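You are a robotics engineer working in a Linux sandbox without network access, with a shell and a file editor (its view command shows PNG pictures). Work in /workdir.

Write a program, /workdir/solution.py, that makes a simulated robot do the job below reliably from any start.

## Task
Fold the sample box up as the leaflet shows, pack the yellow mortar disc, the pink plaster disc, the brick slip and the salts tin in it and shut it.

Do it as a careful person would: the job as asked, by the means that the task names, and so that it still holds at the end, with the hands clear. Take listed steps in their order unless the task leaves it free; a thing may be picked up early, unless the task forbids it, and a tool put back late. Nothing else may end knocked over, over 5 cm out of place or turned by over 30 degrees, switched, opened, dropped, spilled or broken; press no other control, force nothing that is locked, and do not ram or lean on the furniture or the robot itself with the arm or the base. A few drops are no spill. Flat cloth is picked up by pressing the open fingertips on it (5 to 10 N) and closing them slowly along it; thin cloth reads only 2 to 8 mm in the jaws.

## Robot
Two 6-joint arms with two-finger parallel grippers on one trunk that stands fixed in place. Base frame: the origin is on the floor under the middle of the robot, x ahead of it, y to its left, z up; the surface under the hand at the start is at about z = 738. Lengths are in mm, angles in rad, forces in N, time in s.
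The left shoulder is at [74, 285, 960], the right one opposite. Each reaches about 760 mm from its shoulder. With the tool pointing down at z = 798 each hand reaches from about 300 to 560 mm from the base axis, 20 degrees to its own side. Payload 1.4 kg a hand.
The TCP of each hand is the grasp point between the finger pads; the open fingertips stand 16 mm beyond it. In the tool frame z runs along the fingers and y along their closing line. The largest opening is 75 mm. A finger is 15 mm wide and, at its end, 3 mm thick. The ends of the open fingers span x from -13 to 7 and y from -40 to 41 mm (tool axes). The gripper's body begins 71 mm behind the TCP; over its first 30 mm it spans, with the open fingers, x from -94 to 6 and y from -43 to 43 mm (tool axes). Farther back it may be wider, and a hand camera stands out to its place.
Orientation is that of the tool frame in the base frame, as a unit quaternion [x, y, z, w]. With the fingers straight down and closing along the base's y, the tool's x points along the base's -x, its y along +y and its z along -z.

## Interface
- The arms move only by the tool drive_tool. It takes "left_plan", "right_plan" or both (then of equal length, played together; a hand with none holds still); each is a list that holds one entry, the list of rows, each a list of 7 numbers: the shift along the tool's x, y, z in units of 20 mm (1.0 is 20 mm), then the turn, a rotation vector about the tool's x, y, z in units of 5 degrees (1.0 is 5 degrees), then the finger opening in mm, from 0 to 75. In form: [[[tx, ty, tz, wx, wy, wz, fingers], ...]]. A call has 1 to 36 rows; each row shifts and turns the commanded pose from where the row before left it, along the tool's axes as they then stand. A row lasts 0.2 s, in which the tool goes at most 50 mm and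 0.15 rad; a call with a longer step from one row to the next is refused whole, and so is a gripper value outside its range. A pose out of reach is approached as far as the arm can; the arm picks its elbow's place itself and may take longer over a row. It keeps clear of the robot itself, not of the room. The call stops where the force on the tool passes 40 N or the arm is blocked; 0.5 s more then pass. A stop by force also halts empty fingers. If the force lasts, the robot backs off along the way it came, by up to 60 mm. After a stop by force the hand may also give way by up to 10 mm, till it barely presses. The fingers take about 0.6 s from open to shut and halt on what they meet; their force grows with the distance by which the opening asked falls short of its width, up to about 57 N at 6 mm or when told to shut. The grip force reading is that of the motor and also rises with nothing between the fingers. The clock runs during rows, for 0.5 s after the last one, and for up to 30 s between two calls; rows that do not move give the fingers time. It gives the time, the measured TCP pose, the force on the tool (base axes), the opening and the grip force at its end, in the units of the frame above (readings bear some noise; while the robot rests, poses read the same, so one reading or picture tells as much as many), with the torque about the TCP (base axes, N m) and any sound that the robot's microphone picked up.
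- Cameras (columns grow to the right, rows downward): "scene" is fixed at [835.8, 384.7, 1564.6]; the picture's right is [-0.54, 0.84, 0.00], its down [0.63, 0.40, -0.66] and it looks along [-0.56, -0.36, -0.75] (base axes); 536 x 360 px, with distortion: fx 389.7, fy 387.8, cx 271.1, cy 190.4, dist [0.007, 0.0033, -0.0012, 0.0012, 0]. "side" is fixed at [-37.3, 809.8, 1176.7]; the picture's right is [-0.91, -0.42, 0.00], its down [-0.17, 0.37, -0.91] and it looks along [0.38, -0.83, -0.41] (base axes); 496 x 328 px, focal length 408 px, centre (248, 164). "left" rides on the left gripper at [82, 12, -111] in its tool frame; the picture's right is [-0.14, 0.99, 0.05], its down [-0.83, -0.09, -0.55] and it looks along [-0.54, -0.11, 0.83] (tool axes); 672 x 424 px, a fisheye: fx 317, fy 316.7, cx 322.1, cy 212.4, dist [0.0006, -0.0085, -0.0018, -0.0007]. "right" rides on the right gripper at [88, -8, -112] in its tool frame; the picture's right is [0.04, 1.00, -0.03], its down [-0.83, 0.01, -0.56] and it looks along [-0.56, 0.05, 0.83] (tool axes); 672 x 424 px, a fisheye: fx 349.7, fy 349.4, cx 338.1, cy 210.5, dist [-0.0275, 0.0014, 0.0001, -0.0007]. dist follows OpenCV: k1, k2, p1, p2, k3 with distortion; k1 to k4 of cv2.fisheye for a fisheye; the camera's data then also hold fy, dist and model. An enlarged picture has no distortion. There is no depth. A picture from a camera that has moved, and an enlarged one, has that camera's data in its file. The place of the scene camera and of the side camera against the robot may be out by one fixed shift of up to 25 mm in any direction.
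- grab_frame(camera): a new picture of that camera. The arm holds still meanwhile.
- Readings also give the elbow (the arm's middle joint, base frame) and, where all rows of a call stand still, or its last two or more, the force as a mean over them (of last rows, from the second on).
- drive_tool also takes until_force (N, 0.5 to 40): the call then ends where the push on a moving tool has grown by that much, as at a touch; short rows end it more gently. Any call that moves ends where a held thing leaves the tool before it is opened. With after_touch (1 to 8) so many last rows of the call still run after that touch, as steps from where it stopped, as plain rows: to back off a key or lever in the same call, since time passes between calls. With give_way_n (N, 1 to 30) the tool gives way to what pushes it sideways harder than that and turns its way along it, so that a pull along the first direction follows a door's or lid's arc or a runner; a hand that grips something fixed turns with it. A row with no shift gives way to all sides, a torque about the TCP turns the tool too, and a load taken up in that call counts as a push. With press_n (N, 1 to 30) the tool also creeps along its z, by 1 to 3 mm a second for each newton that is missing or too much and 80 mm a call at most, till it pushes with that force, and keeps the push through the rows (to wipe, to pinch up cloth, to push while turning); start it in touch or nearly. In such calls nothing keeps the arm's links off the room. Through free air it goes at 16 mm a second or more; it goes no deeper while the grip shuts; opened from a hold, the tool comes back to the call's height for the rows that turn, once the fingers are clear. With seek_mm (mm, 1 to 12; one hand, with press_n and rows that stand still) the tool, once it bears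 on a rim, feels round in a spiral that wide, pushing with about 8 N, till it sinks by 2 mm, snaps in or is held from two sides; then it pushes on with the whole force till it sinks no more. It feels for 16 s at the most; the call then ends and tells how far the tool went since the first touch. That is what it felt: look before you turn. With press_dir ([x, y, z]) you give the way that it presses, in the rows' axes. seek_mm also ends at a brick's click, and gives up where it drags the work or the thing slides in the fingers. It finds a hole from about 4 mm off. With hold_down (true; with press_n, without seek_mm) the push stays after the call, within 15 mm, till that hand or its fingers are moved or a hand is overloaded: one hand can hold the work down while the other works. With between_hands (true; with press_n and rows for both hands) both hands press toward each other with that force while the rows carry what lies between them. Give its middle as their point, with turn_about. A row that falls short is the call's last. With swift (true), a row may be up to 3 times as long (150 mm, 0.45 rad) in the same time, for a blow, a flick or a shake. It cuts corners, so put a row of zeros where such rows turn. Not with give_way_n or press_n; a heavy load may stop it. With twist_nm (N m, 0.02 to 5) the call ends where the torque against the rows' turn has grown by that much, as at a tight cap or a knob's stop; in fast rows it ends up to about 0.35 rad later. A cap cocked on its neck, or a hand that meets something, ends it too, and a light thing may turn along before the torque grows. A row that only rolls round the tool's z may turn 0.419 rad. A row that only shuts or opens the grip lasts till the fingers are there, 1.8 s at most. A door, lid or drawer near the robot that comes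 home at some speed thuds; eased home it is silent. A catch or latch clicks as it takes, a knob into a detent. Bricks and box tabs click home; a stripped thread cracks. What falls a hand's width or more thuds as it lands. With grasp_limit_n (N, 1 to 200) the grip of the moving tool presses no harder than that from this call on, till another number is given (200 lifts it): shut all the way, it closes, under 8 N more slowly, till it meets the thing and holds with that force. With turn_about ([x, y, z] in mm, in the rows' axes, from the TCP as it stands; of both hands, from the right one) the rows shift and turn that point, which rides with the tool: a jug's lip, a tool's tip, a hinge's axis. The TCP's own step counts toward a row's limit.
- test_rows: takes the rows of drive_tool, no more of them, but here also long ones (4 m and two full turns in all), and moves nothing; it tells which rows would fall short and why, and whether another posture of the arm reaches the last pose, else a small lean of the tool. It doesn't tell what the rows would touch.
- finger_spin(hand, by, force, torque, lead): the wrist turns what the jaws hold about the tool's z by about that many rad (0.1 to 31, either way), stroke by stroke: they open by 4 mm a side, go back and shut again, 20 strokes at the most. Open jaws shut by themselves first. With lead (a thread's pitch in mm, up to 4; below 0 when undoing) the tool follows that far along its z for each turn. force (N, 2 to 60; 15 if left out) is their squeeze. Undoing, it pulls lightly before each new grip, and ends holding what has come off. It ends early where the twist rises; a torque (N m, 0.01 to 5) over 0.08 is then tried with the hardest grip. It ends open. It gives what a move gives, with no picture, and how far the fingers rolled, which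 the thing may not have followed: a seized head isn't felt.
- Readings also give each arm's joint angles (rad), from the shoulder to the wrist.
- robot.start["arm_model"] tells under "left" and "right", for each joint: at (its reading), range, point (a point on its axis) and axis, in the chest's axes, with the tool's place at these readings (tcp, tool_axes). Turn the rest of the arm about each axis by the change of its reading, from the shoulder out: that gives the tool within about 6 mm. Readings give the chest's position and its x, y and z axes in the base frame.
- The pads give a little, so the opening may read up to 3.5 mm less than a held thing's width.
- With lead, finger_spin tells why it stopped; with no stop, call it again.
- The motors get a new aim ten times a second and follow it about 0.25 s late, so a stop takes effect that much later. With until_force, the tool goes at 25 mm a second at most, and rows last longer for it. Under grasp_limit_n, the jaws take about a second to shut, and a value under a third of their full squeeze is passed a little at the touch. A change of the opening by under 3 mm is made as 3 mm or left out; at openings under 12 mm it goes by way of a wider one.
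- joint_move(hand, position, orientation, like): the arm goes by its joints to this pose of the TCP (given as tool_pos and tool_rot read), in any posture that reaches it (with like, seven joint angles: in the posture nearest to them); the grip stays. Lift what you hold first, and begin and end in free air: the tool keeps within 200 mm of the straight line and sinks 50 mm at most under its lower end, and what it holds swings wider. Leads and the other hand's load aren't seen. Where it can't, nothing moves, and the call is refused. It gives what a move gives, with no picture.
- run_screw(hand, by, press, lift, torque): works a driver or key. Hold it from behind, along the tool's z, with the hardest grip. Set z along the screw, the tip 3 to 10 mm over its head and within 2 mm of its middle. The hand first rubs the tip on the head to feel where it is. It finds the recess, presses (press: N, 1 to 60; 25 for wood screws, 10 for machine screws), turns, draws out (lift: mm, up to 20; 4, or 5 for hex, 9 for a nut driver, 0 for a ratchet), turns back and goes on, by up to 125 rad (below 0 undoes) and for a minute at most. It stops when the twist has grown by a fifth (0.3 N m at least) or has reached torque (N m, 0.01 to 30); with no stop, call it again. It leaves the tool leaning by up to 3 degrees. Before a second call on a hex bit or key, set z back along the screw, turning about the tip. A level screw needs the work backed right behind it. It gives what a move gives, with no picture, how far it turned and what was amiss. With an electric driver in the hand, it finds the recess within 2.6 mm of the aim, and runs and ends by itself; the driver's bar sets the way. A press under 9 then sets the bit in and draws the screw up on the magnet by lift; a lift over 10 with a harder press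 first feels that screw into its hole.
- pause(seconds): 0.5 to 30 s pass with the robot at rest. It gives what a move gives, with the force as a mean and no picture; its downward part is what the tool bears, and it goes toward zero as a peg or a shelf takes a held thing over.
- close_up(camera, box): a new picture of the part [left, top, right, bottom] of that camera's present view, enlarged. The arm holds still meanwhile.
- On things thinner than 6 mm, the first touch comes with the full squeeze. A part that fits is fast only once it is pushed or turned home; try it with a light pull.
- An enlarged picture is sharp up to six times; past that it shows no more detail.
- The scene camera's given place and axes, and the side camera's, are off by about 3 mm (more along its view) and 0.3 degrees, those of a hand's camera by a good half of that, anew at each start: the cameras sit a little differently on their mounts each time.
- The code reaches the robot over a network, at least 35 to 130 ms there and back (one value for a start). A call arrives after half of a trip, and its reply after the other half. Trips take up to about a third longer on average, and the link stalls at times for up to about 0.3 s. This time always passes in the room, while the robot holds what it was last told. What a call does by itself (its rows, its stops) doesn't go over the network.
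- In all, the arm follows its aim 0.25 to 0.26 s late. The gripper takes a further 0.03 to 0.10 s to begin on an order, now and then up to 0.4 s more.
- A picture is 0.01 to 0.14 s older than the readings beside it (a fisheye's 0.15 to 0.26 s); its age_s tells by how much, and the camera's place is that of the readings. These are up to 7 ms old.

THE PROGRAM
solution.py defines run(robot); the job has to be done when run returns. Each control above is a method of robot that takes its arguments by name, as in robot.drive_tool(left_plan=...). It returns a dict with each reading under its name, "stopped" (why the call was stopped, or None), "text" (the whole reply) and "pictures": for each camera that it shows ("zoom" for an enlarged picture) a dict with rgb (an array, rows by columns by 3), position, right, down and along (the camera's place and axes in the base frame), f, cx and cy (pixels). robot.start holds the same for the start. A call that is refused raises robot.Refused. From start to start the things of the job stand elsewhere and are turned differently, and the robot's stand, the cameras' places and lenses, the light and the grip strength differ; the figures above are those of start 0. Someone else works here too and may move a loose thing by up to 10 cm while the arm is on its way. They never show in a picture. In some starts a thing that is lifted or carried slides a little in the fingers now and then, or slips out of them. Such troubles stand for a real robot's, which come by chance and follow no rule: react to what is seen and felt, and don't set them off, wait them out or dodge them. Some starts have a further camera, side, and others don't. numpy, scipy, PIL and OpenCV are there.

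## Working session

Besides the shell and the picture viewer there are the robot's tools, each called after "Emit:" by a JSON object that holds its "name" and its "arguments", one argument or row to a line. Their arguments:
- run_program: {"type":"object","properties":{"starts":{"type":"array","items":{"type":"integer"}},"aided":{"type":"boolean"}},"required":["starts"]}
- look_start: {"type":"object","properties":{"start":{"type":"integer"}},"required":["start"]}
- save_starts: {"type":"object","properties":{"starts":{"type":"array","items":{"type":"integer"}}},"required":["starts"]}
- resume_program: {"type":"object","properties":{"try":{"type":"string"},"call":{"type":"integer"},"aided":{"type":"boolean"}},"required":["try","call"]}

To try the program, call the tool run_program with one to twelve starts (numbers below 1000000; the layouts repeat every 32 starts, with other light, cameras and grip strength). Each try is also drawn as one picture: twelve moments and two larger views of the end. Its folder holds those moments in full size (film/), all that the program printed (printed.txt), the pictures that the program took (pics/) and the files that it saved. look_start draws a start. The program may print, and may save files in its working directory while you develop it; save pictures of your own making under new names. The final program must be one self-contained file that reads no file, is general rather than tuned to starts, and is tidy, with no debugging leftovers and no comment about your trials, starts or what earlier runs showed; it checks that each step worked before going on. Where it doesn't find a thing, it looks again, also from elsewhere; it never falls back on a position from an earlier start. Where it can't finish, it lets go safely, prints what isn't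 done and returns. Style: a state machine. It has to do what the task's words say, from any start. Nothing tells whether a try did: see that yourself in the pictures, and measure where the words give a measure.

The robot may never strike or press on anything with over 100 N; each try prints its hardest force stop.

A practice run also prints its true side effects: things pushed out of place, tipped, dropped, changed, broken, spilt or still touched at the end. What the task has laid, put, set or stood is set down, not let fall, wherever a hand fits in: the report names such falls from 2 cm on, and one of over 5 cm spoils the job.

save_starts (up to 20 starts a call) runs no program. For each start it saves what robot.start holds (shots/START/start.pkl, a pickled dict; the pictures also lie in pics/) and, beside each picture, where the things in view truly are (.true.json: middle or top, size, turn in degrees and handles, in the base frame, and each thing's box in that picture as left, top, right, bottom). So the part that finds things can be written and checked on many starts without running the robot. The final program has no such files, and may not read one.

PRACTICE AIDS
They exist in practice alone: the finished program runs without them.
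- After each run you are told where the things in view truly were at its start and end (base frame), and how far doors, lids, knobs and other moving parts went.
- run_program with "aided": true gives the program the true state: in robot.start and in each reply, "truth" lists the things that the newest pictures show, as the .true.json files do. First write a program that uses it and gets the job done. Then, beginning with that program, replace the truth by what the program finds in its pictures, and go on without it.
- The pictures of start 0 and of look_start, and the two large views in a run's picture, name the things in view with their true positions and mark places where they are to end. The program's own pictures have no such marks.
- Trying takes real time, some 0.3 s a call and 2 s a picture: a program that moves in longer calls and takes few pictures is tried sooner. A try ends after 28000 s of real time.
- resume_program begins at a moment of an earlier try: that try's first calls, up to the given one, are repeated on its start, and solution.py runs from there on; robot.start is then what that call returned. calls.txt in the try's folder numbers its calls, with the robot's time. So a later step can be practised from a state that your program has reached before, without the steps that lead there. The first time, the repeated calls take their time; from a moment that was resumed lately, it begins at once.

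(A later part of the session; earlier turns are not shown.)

```bash
cd /workdir; cat src/g_plans.py; cat src/b_box.py
```

```text
# --------------------------------------------------------------------------
# The ways in which each step can be done
# --------------------------------------------------------------------------

Pick = namedtuple("Pick", "worth hand how first sweep")
Plan = namedtuple("Plan", "worth pose work hold")
AMPLE = 5.0
PRESS = 26.0


class Choices:
    """Ways for a hand to do one thing. Each entry holds a cost, its settings and its key ways in the box frame.

    The hand may touch the named panels, and has to keep clear of the others also at the given changes of their angles.
    """

    def __init__(self, hand, entries, touches=(), changes=()):
        self.hand, self.touches, self.changes = hand, touches, changes
        costs, self.hows, ways = zip(*entries)
        self.costs = np.array(costs)
        self.poses, self.openings, self.forces = (
            np.array([[way[k] for way in entry] for entry in ways], float) for k in range(3))


def down(force):
    return np.array([0.0, 0.0, -force])


def finger(side, opening):
    """The tip of one finger's inner face, in the tool frame."""
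    return (0.0, side * opening / 2, 16.0)


def raised(pose, height):
    return tr(0, 0, height - apply(pose, TIP)[2]) @ pose


def standing_on(spot, turn):
    """The pose in which the shut fingers just stand on the flat card."""
    return at((*spot, HALF + 7 * abs(turn[2, 0])), turn)


def press_turns(hand):
    s = -SIDE[hand]
    return [(tilt / 40 + abs(roll) / 120, tool(s * azimuth, tilt, s * roll))
            for azimuth in (0, 30, 60, 90) for tilt in (15, 30, 42) for roll in (-45, 0, 45)]


def presses(hand, spots, changes=()):
    """Holding the card down at one of the spots, each given with its cost."""
    poses = [(cost + extra, standing_on(spot, turn)) for cost, spot in spots for extra, turn in press_turns(hand)]
    return Choices(hand, [(cost, T, [Way(raised(T, 70), 0), Way(T, 0, down(PRESS))]) for cost, T in poses], (), changes)


def pinches(hand, poses, box, walls):
    """Holding a standing wall between the fingers."""
    return Choices(hand, [(cost, T, [Way(raised(T, box.H + 20), 50), Way(T, 40)]) for cost, T in poses], walls)


class Flange:
    """A hand that straddles a panel, its inner finger beside the crease and its outer finger at the cut edge."""

    def __init__(self, box, name, along, side, lean):
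        panel = box.panels[name]
        outline = apply(inv(panel.crease), np.pad(panel.outline, ((0, 0), (0, 1))))
        rim = outline[outline[:, 0] < outline[:, 0].min() + 1]
        self.width = -rim[0, 0] - (3 if name == "inner" else 0)
        self.inset = 10 if name == "inner" else min(11, (75 - self.width) / 2)
        self.span = self.width + self.inset
        self.wide = min(75, self.span + 9)
        self.crease = panel.crease @ tr(0, rim[:, 1].mean() + along)
        self.side, self.turn, self.hook = side, rx(lean) @ tool(-90 * side), finger(-side, 75)

    def straddle(self, opening, tilt, z=HALF):
        return self.crease @ at((self.inset, 0, z), ry(tilt) @ self.turn, finger(self.side, opening))

    def hook_at(self, place, force=(0, 0, 0)):
        return Way(self.crease @ at(place, self.turn, self.hook), 75, self.crease[:3, :3] @ force)

    def push(self, angle, force=0.0):
        return self.hook_at(apply(ry(angle), (12 - self.width, 0, -HALF)), apply(ry(angle), (0, 0, force)))

    @staticmethod
    def press(tilt):
        return down(np.interp(tilt, (13, 35), (PRESS, 18)))

    def pinch_ways(self):
        return [Way(self.straddle(self.wide, -2.5, 65), self.wide), Way(self.straddle(self.wide, -2.5), 75, down(PRESS)),
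                *(Way(self.straddle(self.span, tilt), self.span, self.press(tilt)) for tilt in (15, 35))]

    def fold_ways(self):
        return self.pinch_ways() + [self.hook_at((-self.width - 8, 0, 0)), self.push(90, 5), self.push(150, 19)]


def flange_step(box, name):
    """For each hand: its ways to fold a side or a wing, and the other hand's ways to hold the card meanwhile."""
    sx = np.sign(box.panels[name].outline[0, 0])
    if name.startswith("side"):
        ys = [(cost, s * (box.b - inset)) for s in (-1, 1) for cost, inset in ((0.5, 13), (0, 28))]
    else:
        ys = [(0.5, box.f + 13), (0, box.f + 28)]
    spots = [(cost + abs(x + 10) / 80, (sx * x, y)) for x in (-45, -10, 15) for cost, y in ys]
    flanges = [((lean / 14) ** 2 + abs(along) / 50, Flange(box, name, along, side, lean))
               for along in (-18, 0, 18) for side in (-1, 1) for lean in (-20, -10, 0, 10, 20)]
    return [(Choices(hand, [(cost, flange, flange.fold_ways()) for cost, flange in flanges], box.family(name)),
             presses(OTHER[hand], spots, [{name: angle} for angle in (90, 130, 170)])) for hand in HANDS]


class Ear:
    """Shut fingers that sweep an ear of a standing side round its crease."""

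    def __init__(self, box, name, turn):
        self.box, self.name, self.turn = box, name, turn
        self.spot = np.sign(box.panels[name].outline[0]) * (box.a + box.H - 24, box.b + 33)

    def push(self, angle, force=0.0, gap=0.0):
        panel = self.box.panels[self.name]
        T = self.box.frame(self.name, {panel.parent: 90, self.name: angle})
        balls = hand_balls(0.0)[:FINGER_BALLS]
        X = apply(inv(T) @ at(apply(T, (*self.spot, 0)), self.turn), balls[:, :3])
        over = block_distance(X[:, :2], panel.outline.min(0), panel.outline.max(0)) < balls[:, 3]
        depth = (X[over, 2] + balls[over, 3]).max() + HALF + gap
        return Way(at(apply(T, (*self.spot, -depth)), self.turn), 0, T[:3, 2] * force)

    def ways(self):
        ways = [self.push(angle, force) for angle, force in ((-55, 0), (30, 0), (100, 2), (165, 3))]
        return [Way(raised(ways[0].pose, self.box.H + 20), 0)] + ways


def ear_step(box, name):
    sx, sy = np.sign(box.panels[name].outline[0])
    hand = "left" if sy > 0 else "right"
    ears = [(abs(azimuth - 50) / 40 + abs(tilt - 15) / 25 + abs(roll + 20) / 60,
             Ear(box, name, tool(-sy * azimuth, tilt, -sy * roll)))
            for azimuth in (10, 30, 50, 70) for tilt in (10, 22, 34) for roll in (-50, -20, 10)]
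    holds = [(abs(y - 35) / 50 + tilt / 50, at((sx * box.a, -sy * y, box.H - 28), tool(90 * sy, tilt)))
             for y in (15, 30, 42, 55) for tilt in (10, 20, 30, 38, 45)]
    return [(Choices(hand, [(cost, ear, ear.ways()) for cost, ear in ears], [name]),
             pinches(OTHER[hand], holds, box, [box.panels[name].parent]))]


class Front:
    """A hand that raises the front wall and rolls the inner wall over the ears."""

    def __init__(self, box, tilt):
        self.box, self.turn, self.flange = box, tool(0, tilt), Flange(box, "inner", 0, 1, -tilt)
        self.opening = box.H - 12
        self.pusher = finger(1, self.opening + 3)

    def place(self, out, up):
        """A place given in wall heights before the front crease and above it."""
        return 0, -self.box.b - out * self.box.H, up * self.box.H

    def hook_at(self, place, force=(0, 0, 0)):
        return Way(at(place, rx(10) @ self.turn, self.flange.hook), 75, force)

    def lift(self, wall, roll):
        T = self.box.frame("inner", {"front": wall, "top": roll / 2, "inner": roll / 2})
        return self.hook_at(apply(T, (0, 1 - self.box.end, -HALF)) + down(7), (0, 4 if wall < 20 else 2, 1))

    def shoulder(self, wall, out=None):
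        """The outer finger's flank at the top of the front wall, once that is rolled."""
        _, y, z = apply(rx(-wall), (0, -1, 0))
        return self.hook_at(self.place(out or -y, max(0, z - 12 / self.box.H)), (0, 0 if out else 2, 0))

    def push_at(self, place, lean=20, force=(0, 0, 0)):
        return Way(at(place, rx(lean) @ self.turn, self.pusher), self.opening, force)

    def roll(self, angle):
        return self.push_at(apply(tr(0, 3.5 - self.box.b, self.box.H) @ rx(-angle), (0, 0, self.box.H - 20)))

    def astride(self, opening, z, force=0.0):
        return Way(at((0, max(opening, 12) / 2 - self.box.b - HALF, z), self.turn), opening, down(force))

    def ways(self):
        return self.flange.pinch_ways() + [self.lift(65, 25), self.push_at(self.place(2.2, 0.8)), self.roll(0),
                                           self.roll(90), self.astride(0, 15, 33)]


def front_step(box):
    fronts = [(abs(tilt - 10) / 10, Front(box, tilt)) for tilt in (0, 10, 20)]
    spots = [(y / 100, (x, y)) for x in (-30, 0, 30) for y in (45, box.b - 15)]
    return [(Choices("right", [(cost, front, front.ways()) for cost, front in fronts],
                     box.family("front") + ["front earL", "front earR"]), presses("left", spots))]


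class Lid:
    """The left hand at the lid: it pinches the flap, or it pushes with shut fingers."""
    FLANK = (0.0, -5.0, -4.0)

    def __init__(self, box, tilt, x=0.0, highest=85.0):
        self.box, self.turn, self.x, self.highest = box, tool(0, tilt), x, highest
        self.flange = Flange(box, "flap", x, -1, min(tilt, 20))

    def pinch(self, back, flap, distance=24, force=0.0):
        T = self.box.frame("flap", {"back": back, "lid": 0, "flap": flap})
        return Way(at(apply(T, (self.x, self.box.L + distance, 0)), rx(max(38, back + flap) - 90) @ self.turn), 0,
                   apply(rx(back), (0, force, 0)))

    def approach(self, z):
        return Way(raised(self.pinch(0, 0, self.box.w + 25).pose, z), 25)

    def swing(self, back):
        return self.pinch(back, 34 - back / 3, force=1.5)

    def carry(self, back):
        edge = apply(self.box.frame("lid", {"back": back, "lid": 0}), (self.x, self.box.L, -HALF))
        return Way(at(edge, rx(-45) @ self.turn, self.FLANK), 0)

    def push(self, back, lid, share, force=(0, 0, 0)):
        spot = (self.x, self.box.f + share * (self.box.L - self.box.f), -4)
        return Way(at(apply(self.box.frame("lid", {"back": back, "lid": lid}), spot), rx(-45) @ self.turn), 0, force)

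    def behind(self, z):
        return Way(at((self.x, self.box.L + 50, z), rx(-45) @ self.turn), 0)

    def crease_ways(self):
        return self.flange.pinch_ways() + [self.approach(60), self.approach(14), self.swing(45), self.swing(self.highest), self.pinch(0, 120)]

    def shut_ways(self):
        return [self.behind(110), self.behind(12), self.carry(40), self.carry(70), self.push(92, 0, 0.3),
                self.push(92, 20, 0.65), self.push(92, 60, 0.65), self.push(92, 90, 0.65, down(12))]


def back_step(box):
    lids = [(abs(tilt - 10) / 25 + abs(x) / 30 + (85 - highest) / 15, Lid(box, tilt, x, highest))
            for tilt in (0, 10, 20, 30) for x in (-20, 0) for highest in (85, 70)]
    spots = [(abs(y - 40) / 60, (x, y)) for x in (-25, 0, 25) for y in (10, 40)]
    return [(Choices("left", [(cost, lid, lid.crease_ways()) for cost, lid in lids], box.family("back")),
             presses("right", spots))]


def stop_at(box, y, z, push=0.0, lean=35):
    """The right hand's shut fingers before the front wall, placed from the middle of its top."""
    return Way(at((0, y - box.b, box.H + z), rx(lean) @ tool(0, 10)), 0, (0, push, push / 2))


def shut_step(box):
    lids = [(abs(tilt - 10) / 15, Lid(box, tilt)) for tilt in (0, 10, 20, 30)]
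    holds = [(abs(tilt - 38) / 20, at((36 - box.a, 3 - box.b, box.H - 22), tool(0, tilt))) for tilt in (20, 30, 38)]
    stops = [stop_at(box, -60, -14), stop_at(box, -45, 45)]
    return [(Choices("left", [(cost, lid, lid.shut_ways()) for cost, lid in lids], box.family("back")),
             Choices("right", [(cost, T, [Way(raised(T, box.H + 20), 50), Way(T, 30)] + stops) for cost, T in holds],
                     box.family("front") + box.family("sideL")))]


def drag_step(box, shift):
    """One hand takes the box along by the shift, by a wall or else by pressing on its floor; the other keeps away."""
    step = []
    for hand, s in SIDE.items():
        holds = []
        for wall in box.walls():
            for along, tilt, azimuth, lean in product((-45, 0, 45), (0, 18, 34), (-90, 90), (0, 14)[:1 + (wall != "front")]):
                place = ry(lean) @ at((0.5 + 3 * (wall == "front"), along, box.H - 28), tool(azimuth, tilt))
                holds.append((abs(along) / 90 + tilt / 40 + lean / 7, box.panels[wall].crease @ place, 45, 0))
        holds = holds or [(abs(x) / 100 + abs(y - 60) / 100 + abs(tilt) / 20, standing_on((x, y), tool(-s * azimuth, tilt)), 0, 15)
                          for x, y, azimuth, tilt in product((-50, 0, 50), (-50, 0, 60), (0, 45, 90), (-15, 0, 15, 30))]
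        ways = [(cost, T, [Way(move @ P, opening, down(force * (P is T))) for move in (np.eye(4), shift)
                           for P in (raised(T, box.H + 20), T)]) for cost, T, opening, force in holds]
        rests = [(azimuth / 30, None, [Way(inv(box.pose) @ rest_pose(OTHER[hand], azimuth), 75)]) for azimuth in (0, 25)]
        step.append((Choices(hand, ways, box.walls() + ["top", "inner"] + ["front earL", "front earR"] * ("front" in box.walls())),
                     Choices(OTHER[hand], rests)))
    return step


class Planner(Bench):
    """Chooses how a step is done, and where the box has to lie for it."""

    def footing(self, choices, pose):
        """How far the fingertips that come down keep within the table's edges."""
        tips = choices.openings[..., None, None] * [[0, 0.5, 0], [0, -0.5, 0]] + TIP
        tips = apply(choices.poses[:, :, None], tips)
        depth = self.table.inside(apply(pose[..., None, None, None, :, :], tips))
        return np.where(tips[..., 2] < 12, depth, np.inf).min((-1, -2))

    def fit(self, choices, ways=None, samples=()):
        """How far the hand keeps from the table, from the standing card that it may not touch and from samples."""
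        balls = hand_balls(choices.openings[:, :ways])
        X, radii = apply(choices.poses[:, :ways, None], balls[..., :3]), balls[..., 3]
        gap = X[..., 2] + np.where(np.arange(X.shape[-2]) < FINGER_BALLS, 100, 0)
        for changed in ({}, *choices.changes):
            gap = np.minimum(gap, self.box.distance(X, changed, [*choices.touches, *self.box.flat(changed)]))
        for sample in samples:
            gap = np.minimum(gap, sample.distance(apply(self.box.pose, X)))
        return (gap - radii).min((-1, -2))

    def rate(self, choices, pose, fit):
        """The choices that can be carried out with the box at the pose, the best first."""
        arm = self.arms[choices.hand]
        q, margin = arm.reach(pose @ choices.poses)
        worth = np.min([margin.min(1), (self.footing(choices, pose) - 6) / 2, fit], 0)
        kept = np.flatnonzero(worth > 0)
        if not len(kept):
            return []
        q, openings = q[kept], choices.openings[kept]
        torque = self.torque(choices.hand, q, choices.forces[kept] @ pose[:3, :3].T)
        X, radii = arm_balls(arm.root, q, openings)
        told = arm_balls(arm.root, q + SERVO_GIVE * torque, openings)[0][:, choices.forces.any((0, 2))]
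        sweep = np.concatenate([X, told], 1).reshape(len(kept), -1, 3)
        radii = np.resize(radii, sweep.shape[1])
        worth = np.min([worth[kept], arm.reach(pose @ choices.poses[kept], torque)[1].min(1),
                        (self.leeway(sweep, radii) - 12) / 3], 0)
        picks = [Pick(w, choices.hand, choices.hows[k], Way(choices.poses[k, 0], choices.openings[k, 0]), (X, radii))
                 for w, k, X in zip(np.minimum(worth, AMPLE) - choices.costs[kept], kept, sweep)]
        return sorted((pick for pick, w in zip(picks, worth) if w > 0), key=lambda pick: -pick.worth)

    def plan_at(self, step, fits, pose):
        """The best plan for a step with the box at the pose, or None."""
        best = Plan(-np.inf, pose, None, None)
        for (working, holding), (work_fit, hold_fit) in zip(step, fits):
            works = self.rate(working, pose, work_fit)[:8]
            holds = self.rate(holding, pose, hold_fit) if works else []
            for work in works:
                near = KDTree(work.sweep[0])
                for hold in holds:
                    worth = work.worth + hold.worth - AMPLE
                    if worth <= best.worth:
                        break
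                    distance, k = near.query(hold.sweep[0], 6)
                    gap = (distance - work.sweep[1][k] - hold.sweep[1][:, None]).min()
                    worth -= max(0, 30 - gap) / 4
                    if gap > 8 and worth > best.worth:
                        best = Plan(worth, pose, work, hold)
        return best if best.work else None

    def ease(self, poses):
        """How far a box at each pose keeps from sliding off the table and from what stands on it."""
        box = self.box
        rim = apply(poses[:, None], box.rims()[0][::3])
        floor = apply(poses[:, None], np.pad(box.panels["floor"].outline, ((0, 0), (0, 1))))
        lid = apply(poses, (0, (box.f + box.L) / 2, 0))
        return np.min([self.table.room(rim).min(1) - 12, self.table.inside(floor).min(1) + 25,
                       self.table.inside(lid) - 15], 0)

    def fits(self, step, ways=None):
        packed = [sample for name, sample in self.samples.items() if self.is_packed(name)]
        return [[self.fit(choices, ways, packed) for choices in pair] for pair in step]

    def handiest(self, names, make_step):
        """Of the named panels, the one that is best folded where the box lies."""
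        plans = [self.plan_at(step, self.fits(step), self.box.pose) for step in (make_step(self.box, name) for name in names)]
        return names[np.argmax([plan.worth if plan else -99 for plan in plans])]

    def plan(self, step, content=False):
        """The best plan for a step: where the box lies, if that will do, else at a better place nearby."""
        fits = self.fits(step)
        best = self.plan_at(step, fits, self.box.pose)
        if best and (content or best.worth > 0.5):
            return best
        yaws = range(-30, 31, 10) if self.box.walls() else [yaw_of(self.box.pose)]
        poses = np.array([tr(x, y, self.box.pose[2, 3]) @ rz(yaw)
                          for x, y, yaw in product(range(295, 560, 15), range(-175, 230, 25), yaws)])
        poses = poses[self.ease(poses) > 12]
        shift = inv(self.box.pose) @ poses
        front = apply(poses, (0, self.box.rims()[0][:, 1].min(), 0))
        cost = (1 + norm(shift[:, :2, 3], axis=1) / 150 + abs(turn_of(shift)[:, 2]) / 50 + abs(turn_of(poses)[:, 2]) / 50
                + np.maximum(0, 150 - front[:, :2] @ self.table.edges[1, :2] + self.table.edges[1, 2]) / 15)

        def hope(choices, poses):
            margin = self.arms[choices.hand].reach(poses[:, None, None] @ choices.poses)[1].min(-1)
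            parts = apply(choices.poses[:, :, None], [(-44, 0, -90), (-44, 0, -200), (70, 0, -110), (0, 0, -10)])
            room = self.table.room(apply(poses[:, None, None, None], parts)).min((-1, -2))
            worth = np.min([margin - 3, (self.footing(choices, poses) - 14) / 2, (room - 65) / 3], 0)
            return np.where(worth > -1, np.minimum(worth, AMPLE) - choices.costs, -99).max(1)

        hopes = np.full(len(poses), -99.0)
        for working, holding in step:
            worth = hope(working, poses) - cost
            likely = np.argsort(-worth)[:250]
            hopes[likely] = np.maximum(hopes[likely], worth[likely] + hope(holding, poses[likely]) - AMPLE)
        for _ in range(60):
            k = hopes.argmax()
            if hopes[k] <= (best.worth if best else -50):
                break
            plan = self.plan_at(step, fits, poses[k])
            if plan and (not best or min(hopes[k], plan.worth - cost[k]) > best.worth):
                best = plan._replace(worth=min(hopes[k], plan.worth - cost[k]))
            hopes -= 0.3 * (norm(apply(poses, (0, 80, 0)) - apply(poses[k], (0, 80, 0)), axis=1) < 30)
            hopes[k] = -99
        if not best:
            raise Trouble("the hands can't do this step anywhere on the table")
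        return best


# --------------------------------------------------------------------------
# The box
# --------------------------------------------------------------------------

Panel = namedtuple("Panel", "parent crease outline cut")
HALF = 1.5
PIVOT = (0.0, 80.0, 0.0)


class Box:
    """The card's panels, their fold angles and the place of the whole."""

    def __init__(self, size, pose):
        self.pose = pose
        self.resize(size)
        self.angles = dict.fromkeys(self.panels, 0.0)
        self.marks = {}
        for name, p in self.panels.items():
            counts = (norm(np.roll(p.outline, -1, 0) - p.outline, axis=1) / 6).astype(int)
            self.marks[name] = np.array([k + (i + 0.5) / counts[k] for k in p.cut for i in range(counts[k])])

    def resize(self, size):
        """Lay out the flat blank. A crease frame has y along the crease and x towards the parent."""
        self.size = np.array(size, float)
        W, D, H, front_ear, back_ear = size
        a, b = W / 2, D / 2
        f, w = b + H, H - 7.3
        L, roll, end = f + D - 11, f + 7, f + H + 5.9
        self.a, self.b, self.H, self.f, self.L, self.w, self.end = a, b, H, f, L, w, end
        tab, half = 0.6 * (a - 8), 0.09 * W
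        self.panels = {}

        def add(name, parent, crease, outline, cut):
            self.panels[name] = Panel(parent, crease, np.array(outline, float), list(cut))

        def both(points):
            return points + [(-x, y) for x, y in points[::-1]]

        add("floor", None, np.eye(4), both([(a, -b), (a, b)]), [])
        add("front", "floor", tr(0, -b) @ rz(90), both([(a, -b), (a + 1, -f)]), [0, 2])
        add("top", "front", tr(0, -f) @ rz(90), both([(a - 3, -f), (a - 3, -roll)]), [0, 2])
        add("inner", "top", tr(0, -roll) @ rz(90),
            both([(a - 3, -roll), (a - 6, -end), (tab + half + 1, -end), (tab + half - 1, -end - 3),
                  (tab - half + 1, -end - 3), (tab - half - 1, -end)]), range(11))
        add("back", "floor", tr(0, b) @ rz(-90), both([(a, b), (a, f)]), [0, 2])
        add("lid", "back", tr(0, f) @ rz(-90), both([(a - 4, f), (a - 4, L)]), [])
        add("flap", "lid", tr(0, L) @ rz(-90), both([(a - 9, L), (a - 21, L + w + 0.4)]), range(3))
        for side, s in (("L", -1), ("R", 1)):
            flip, inward, c = np.array([s, 1]), rz(90 + 90 * s), b - 3.5
            add("side" + side, "floor", tr(s * a) @ inward, flip * [(a, -c), (a + H, -c), (a + H, c), (a, c)], [1])
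            for ear, d, far in (("front ear", -1, c + 0.27 * W + front_ear), ("back ear", 1, f + back_ear)):
                add(ear + side, "side" + side, tr(s * a, d * c) @ rz(-90 * d), np.array([s, d]) * [
                    (a + 3, c), (a + 3, far), (a + H - 11.5, far), (a + H - 1.5, far - 20), (a + H - 1.5, c)], range(4))
            add("wing" + side, "lid", tr(s * (a - 5)) @ inward, flip * (np.array([
                (0, 5), (0.2 * w, 6.5), (0.43 * w, 13), (0.6 * w, 23), (0.8 * w, 37), (w, 54),
                (w, L - f - 23), (0, L - f - 5.5)]) + (a - 5, f)), range(7))

    def frames(self, changed=None):
        """For each panel, the pose that takes its points from the flat blank to their place in the box frame."""
        angles = {**self.angles, **(changed or {})}
        T = {None: np.eye(4)}
        for name, p in self.panels.items():
            T[name] = T[p.parent] @ p.crease @ ry(angles[name]) @ inv(p.crease)
        del T[None]
        return T

    def frame(self, name, changed):
        p = self.panels[name]
        T = p.crease @ ry(changed.get(name, self.angles[name])) @ inv(p.crease)
        return self.frame(p.parent, changed) @ T if p.parent else T

    def family(self, name):
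        """A panel and all that hang from it."""
        return [name] + [n for child, p in self.panels.items() if p.parent == name for n in self.family(child)]

    def flat(self, changed=None):
        """The panels that lie on the table, or that a light touch lays there."""
        return [name for name, T in self.frames(changed).items() if T[2, 2] > 0.93]

    def walls(self):
        """The walls that stand."""
        return [name for name in ("sideL", "sideR", "front") if abs(self.angles[name] - 90) < 20]

    def rim(self, name):
        """Points on a panel's cut edges and the outward directions there, on the flat blank."""
        outline, marks = self.panels[name].outline, self.marks[name]
        k = marks.astype(int)
        edge = (np.roll(outline, -1, 0) - outline)[k]
        outward = edge[:, ::-1] * (1, -1) / norm(edge, axis=1)[:, None]
        outward *= np.sign(cv2.contourArea(outline.astype(np.float32), True))
        return np.pad([outline[k] + marks[:, None] % 1 * edge, outward], ((0, 0), (0, 0), (0, 1)))

    def rims(self):
        """Points on all cut edges, each with its outward direction and its panel's normal, in the box frame."""
        found = []
        for name, T in self.frames().items():
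            X, outward = self.rim(name)
            found.append([apply(T, X), outward @ T[:3, :3].T, np.tile(T[:3, 2], (len(X), 1))])
        return np.concatenate(found, 1)

    def ridge(self, name):
        """Lines along a panel's crease; see lines."""
        panel = self.panels[name]
        ys = (panel.outline - panel.crease[:2, 3]) @ panel.crease[:2, 1]
        return np.array([[*apply(panel.crease, [(-1, y, 1), (1, y, -1)]), panel.crease[:3, 1]]
                         for y in np.arange(ys.min() + 4, ys.max(), 8)])

    def lines(self, name):
        """What a picture may show of a panel's edges: rows of a point on either face and a direction, on the flat blank."""
        X, outward = self.rim(name)
        lines = np.stack([X + (0, 0, HALF + 0.2), X - (0, 0, HALF + 0.2), np.cross(outward, (0, 0, 1))], 1)
        return np.vstack([lines, self.ridge(name)]) if self.angles[name] > 50 else lines

    def shadow(self):
        """Points on the table under the panels' outlines, in the box frame."""
        shares = np.linspace(0, 1, 8)[:, None, None]
        corners = [apply(T, np.pad(self.panels[name].outline, ((0, 0), (0, 1)))) for name, T in self.frames().items()]
        points = np.vstack([(shares * X + (1 - shares) * np.roll(X, 1, 0)).reshape(-1, 3) for X in corners]) * (1, 1, 0)
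        return points[np.unique(np.round(points / 12), axis=0, return_index=True)[1]]

    def hides(self, X, eye, names):
        """Which points lie behind the named panels, seen from the eye; all in the box frame."""
        hidden, frames = X[..., 2] < -4, self.frames()
        for name in set(names) - set(self.flat()):
            T, outline = frames[name], self.panels[name].outline
            Y, e = (X - T[:3, 3]) @ T[:3, :3], (eye - T[:3, 3]) @ T[:3, :3]
            behind = Y[..., 2] * np.sign(e[2]) < -HALF - 0.2
            Y = Y[behind]
            hit = (Y + (e - Y) * Y[:, 2:] / (Y[:, 2:] - e[2]))[:, :2]
            hidden[behind] |= ((hit > outline.min(0) - 1) & (hit < outline.max(0) + 1)).all(1)
        return hidden

    def distance(self, X, changed=None, skip=()):
        """Distance from the card of points given in the box frame."""
        d = np.full(np.shape(X)[:-1], np.inf)
        for name, T in self.frames(changed).items():
            if name not in skip:
                outline = self.panels[name].outline
                d = np.minimum(d, block_distance((X - T[:3, 3]) @ T[:3, :3],
                                                 np.r_[outline.min(0), -HALF], np.r_[outline.max(0), HALF]))
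        return d
```

```bash
cd /workdir; cat src/k_job.py src/h_watch.py
```

```text
# --------------------------------------------------------------------------
# The state machine
# --------------------------------------------------------------------------

LID_PANELS = ("back", "lid", "flap")


class GiveUp(Exception):
    """A step has been tried too often."""


class Job(Folder):
    """Each state looks at what is still to be done, does one thing of it and names the next state."""
    STEPS = {"survey": "finding the box", "sides": "folding the sides", "ears": "folding the ears",
             "front": "locking the front wall", "back": "folding the back wall and the flap", "wings": "folding the wings",
             "line_up": "placing the box", "pack": "packing the samples", "shut": "shutting the lid",
             "finish": "taking the hands away"}

    def __init__(self, robot):
        super().__init__(robot)
        self.tries = Counter()
        self.state = self.step = "survey"
        self.unsure = []
        self.unseen = set()

    def attempt(self, what, limit, panels=()):
        """Count one more try; the panels are those whose angles it may change."""
        self.tries[what] += 1
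        self.unsure = list(panels)
        if self.tries[what] > limit:
            raise GiveUp(f"{what} failed {limit} times")
        return self.tries[what]

    def survey(self):
        self.attempt("finding the box", 4)
        self.find_all()
        return "sides"

    def flanges(self, names, goal):
        """Fold one of the panels that lean out too far. Tells whether there was one."""
        names = [name for name in names if self.box.angles[name] < 88 - 3 * self.tries["folding the " + name]]
        if names:
            name = self.handiest(names, flange_step)
            self.attempt("folding the " + name, 7, self.box.family(name))
            self.fold_flange(name, goal)
        return bool(names)

    def sides(self):
        return "check" if self.flanges(("sideL", "sideR"), 164) else "ears"

    def ears(self):
        names = [name for name, angle in self.box.angles.items() if "ear" in name and angle < 80 - 3 * self.tries["folding the " + name]]
        if not names:
            return "front"
        name = self.handiest(names, ear_step)
        self.attempt("folding the " + name, 6, self.box.family(self.box.panels[name].parent))
        self.fold_ear(name, 167)
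        return "check"

    def front(self):
        if self.locked():
            return "back"
        self.attempt("locking the front wall", 6, self.box.family("front"))
        self.roll_front()
        return "check"

    def back(self):
        if self.box.angles["flap"] > 42:
            return "wings"
        self.attempt("creasing the back wall", 5, LID_PANELS)
        self.crease_back()
        return "check"

    def wings(self):
        return "check" if self.flanges(("wingL", "wingR"), 164) else "line_up"

    def line_up(self):
        moves = self.attempt("placing the box", 8)
        plan = self.plan(shut_step(self.box), content=moves > 1)
        if plan.pose is self.box.pose:
            return "pack"
        self.drag(plan)
        return "line_up"

    def pack(self):
        self.attempt("packing", 30)
        for name in sorted(self.unseen | set(TINTS) - set(self.samples)):
            self.seek(name)
            self.unseen.discard(name)
        for name in filter(self.is_packed, TINTS):
            if self.misplacement(name).any() and self.tries["moving the " + name] < 3:
                self.attempt("moving the " + name, 3)
                self.shove(name, [(0, self.misplacement(name))])
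                return "check"
        loose = [name for name in sorted(TINTS, key=BRICK.__ne__) if not self.is_packed(name)]
        if not loose:
            return "shut"
        if any(self.carry(name, *self.berths(name)) for name in loose):
            return "check"
        if not any(self.set_aside(name, *self.footprint(self.box.pose)) for name in loose):
            self.draw_near(loose[0])
        return "pack"

    def shut(self):
        if self.box.angles["back"] + self.box.angles["lid"] > 165 and len(self.unseen) > 2:
            return "finish"
        self.attempt("shutting the lid", 5, LID_PANELS)
        self.shut_lid()
        return "check"

    def finish(self):
        self.attempt("taking the hands away", 3)
        self.park()
        return "done"

    def check(self):
        """See what came of the last move: the box's place, the panels' angles and the samples in the box."""
        if self.locked():
            self.box.angles.update(front=90, top=82, inner=98)
            self.unsure = [name for name in self.unsure if name not in self.box.family("front")]
        views = self.observe(self.unsure)
        packed = [name for name in TINTS if self.is_packed(name)]
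        seen = self.samples_in(views, packed, self.box.pose[:3, 3], self.box.b + 20) if packed else {}
        self.samples.update(seen)
        self.unseen = set(packed) - set(seen)
        return self.step

    def recover(self):
        self.attempt("recovering", 25, self.unsure)
        for hand in HANDS:
            self.let_go(hand)
        return "check" if self.box and self.step != "survey" else self.step

    def give_up(self):
        for hand in HANDS:
            self.let_go(hand)
        with suppress(Trouble):
            self.park()
        steps = list(self.STEPS)
        print("Not done:", ", ".join(self.STEPS[step] for step in steps[steps.index(self.step):]))
        return "done"

    def advance(self):
        if self.state in self.STEPS:
            self.step = self.state
        try:
            self.state = getattr(self, self.state)()
        except Trouble as trouble:
            print(f"While {self.STEPS[self.step]}: {trouble}")
            self.state = "recover"
        except GiveUp as reason:
            print(f"Giving up: {reason}")
            self.state = "give_up"


def run(robot):
    job = Job(robot)
    while job.state != "done":
        job.advance()
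# --------------------------------------------------------------------------
# Keeping the things in view
# --------------------------------------------------------------------------

# x, y, z, azimuth, tilt and roll of the left hand; the right hand mirrors it.
SURVEY_POSES = ((300, 250, 980, 0, 0, 0), (330, 230, 1000, -5, 28, 0), (330, 230, 980, 0, 10, -80),
                (330, 230, 980, 0, 10, 80), (240, 140, 950, -20, -8, 0))


class Watcher(Planner):
    """Finds the things, and finds them again after each step."""

    def park(self):
        for hand in sorted(HANDS, key=lambda hand: -SIDE[hand] * self.arms[hand].pose()[1, 3]):
            self.travel(hand, rest_pose(hand))

    def make_way(self, hand, poses):
        """Take the other hand to rest, well clear of a hand that is to pass through the poses."""
        arm, other = self.arms[hand], self.arms[OTHER[hand]]
        balls = arm_balls(arm.root, arm.reach(np.array(poses))[0], 75.0)
        for outward in (0, 25, 50, 75):
            rest = rest_pose(other.hand, outward)
            if ball_gap(balls, arm_balls(other.root, other.reach(rest)[0], 75.0)).min() > 60:
                break
        self.travel(other.hand, rest)

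    def arrive(self, ways):
        """Bring hands to ways of the base frame; a hand that is in the way goes to rest first."""
        def gap(hand):
            arm, way = self.arms[hand], ways[hand]
            return ball_gap(arm_balls(arm.root, arm.reach(way.pose)[0], way.opening), self.arms[OTHER[hand]].balls())

        order = sorted(ways, key=gap, reverse=True)
        if gap(order[0]) < 40:
            self.make_way(order[0], [ways[order[0]].pose])
        for hand in order:
            self.travel(hand, ways[hand].pose, ways[hand].opening)

    def look_round(self):
        self.park()
        views = []
        for x, y, z, azimuth, tilt, roll in SURVEY_POSES:
            for hand, s in SIDE.items():
                self.travel(hand, at((x, s * y, z), tool(s * azimuth, tilt, s * roll)), 75)
            views += self.look()
        return views

    def look_closely(self, hand, count=7):
        """Pictures of the flat blank's edges from near by, in postures as unlike each other as can be."""
        arm, uniform = self.arms[hand], self.random.uniform
        self.travel(OTHER[hand], rest_pose(OTHER[hand]))
        spots = apply(self.box.pose, 0.9 * self.random.choice(self.box.rims()[0], 400) + (0, 0, 65))
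        poses = at(spots, tool(uniform(-90, 30, 400) * SIDE[hand], uniform(-15, 35, 400), uniform(-90, 90, 400)))
        q, margin = arm.reach(poses)
        unlike = np.where((margin > 6) & (self.clearance(hand, q, 75.0) > 35), 1000 + margin, 0)
        views = []
        for _ in range(min(count, (unlike > 0).sum())):
            k = unlike.argmax()
            with suppress(Trouble):
                self.travel(hand, poses[k], 75)
                views += self.look([hand])
            unlike = np.minimum(unlike, norm((q - q[k]) * (2, 2, 2, 1, 2, 0.5), axis=1))
        return views

    def fit_blank(self, box, views, reaches):
        share = adjust(box, self.arms, views, reaches)
        for arm in self.arms.values():
            if share < 0.55:
                arm.calibrate(np.zeros(30))
            arm.aim = arm.joints()
        if share < 0.55:
            raise Trouble("the flat box isn't found")
        card = apply(box.pose, level_grid(np.linspace(-box.a, box.a, 20), np.linspace(-box.b, box.L, 40), HALF))
        for arm in self.arms.values():
            plans = [view.plan(card) for view in views if view.arm is arm]
            arm.white = np.median(tint(np.vstack([colours[seen] for colours, seen in plans])), 0)
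        self.box, self.table = box, Table(views, box)

    def find_all(self):
        """Find the flat blank, the table and the samples, and learn the arms' flaws on the way."""
        self.box = None
        views = self.look_round()
        box = spot_blank(views, [USUAL_SIZE * k for k in (0.93, 1, 1.07)], range(-90, 91, 4))
        self.fit_blank(box, views, (40, 40, 30, 30, 20, 20, 12, 12, 8, 5, 3, 3))
        self.samples = self.samples_in(views, TINTS, (430, -150), (330, 480))
        for hand in HANDS:
            views += self.look_closely(hand)
        self.fit_blank(box, views, (16, 12, 8, 5, 3, 3))

    def samples_in(self, views, names, middle, reach):
        middle = np.asarray(middle)[:2]
        return find_samples(views, names, middle - reach, middle + reach, self.table)

    def vantage(self, hand, target, distance=210, azimuth=0):
        """A pose from which a hand's camera looks down on a point of the base frame."""
        azimuths, tilts, scales = (v.ravel() for v in np.meshgrid(range(-75, 76, 15), range(-20, 51, 10), (1, 0.8, 1.2)))
        poses = at(target, tool(azimuths, tilts), (-60, 0, 0))
        poses[:, :3, 3] -= distance * scales[:, None] * poses[:, :3, 2]
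        q, margin = self.arms[hand].reach(poses)
        worth = (np.minimum(np.minimum(margin, (self.clearance(hand, q, 75.0, alone=True) - 20) / 3), AMPLE)
                 - abs(azimuths - azimuth) / 60 - abs(tilts + 10) / 20 - 4 * abs(scales - 1))
        return Way(poses[worth.argmax()], 75)

    def track(self, views, names, reach):
        """Find the box within reach of its last place, and the angles of the named panels. Tells whether it is found."""
        box = self.box
        fixed = set(box.panels) - {member for name in names for member in box.family(name)}
        sights = [Sight(view, box) for view in views]
        slide, matches, _ = match_place(sights, fixed, reach)
        self.quality = (matches.sum(), np.count_nonzero(matches))
        if matches.sum() < 0.17 * max(np.count_nonzero(matches), 50):
            return False
        shift = slide_by(slide[None])[0]
        if names:
            for sight in sights:
                own, _, shown = match_place([sight], fixed, 2, slide)
                sight.placing = sight.placing @ slide_by(own[None])[0]
                sight.explain(np.vstack(shown + [moved(box.ridge(name), box.frame(name, {})) for name in names
                                                 if box.panels[name].parent in fixed]))
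            folds = match_folds(sights, names)[1][0]
            self.folds = folds
            box.angles.update({name: folds[name][0] for name in names})
        self.place_box(box.pose @ shift)
        return True

    def observe(self, names=(), reach=20):
        """Look at the box with both hands: where it lies, and how far the named panels are folded."""
        for azimuth in (0, 40):
            box = self.box
            ys = {"left": max(170, apply(box.frame("lid", {}), (0, box.f + 40, 0))[1]), "right": -50}
            self.arrive({hand: self.vantage(hand, apply(box.pose, (0, y, 0)), azimuth=-SIDE[hand] * azimuth)
                         for hand, y in ys.items()})
            views = self.look()
            if self.track(views, names, reach) or self.track(views, names, 120):
                return views
        raise Trouble("the box isn't found")

    def glance(self):
        """Make sure, from where the hands are, that the box still lies where it was seen."""
        before = self.box.pose
        found = self.track(self.look(), (), 10)
        if not found or norm(apply(before, (0, 80, 0)) - apply(self.box.pose, (0, 80, 0))) > 7:
            raise Trouble("the box isn't where it was")

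    def seek(self, name):
        """Find a sample that isn't where it was."""
        if name in self.samples:
            place = self.samples[name].pose[:3, 3]
            hand = "left" if place[1] > 100 else "right"
            self.arrive({hand: self.vantage(hand, place, 240)})
            found = self.samples_in(self.look([hand]), [name], place, 140)
            if found:
                return self.samples.update(found)
        found = self.samples_in(self.look_round(), [name], (430, -150), (330, 480))
        if not found:
            raise Trouble(f"the {name} isn't found")
        self.samples.update(found)
```

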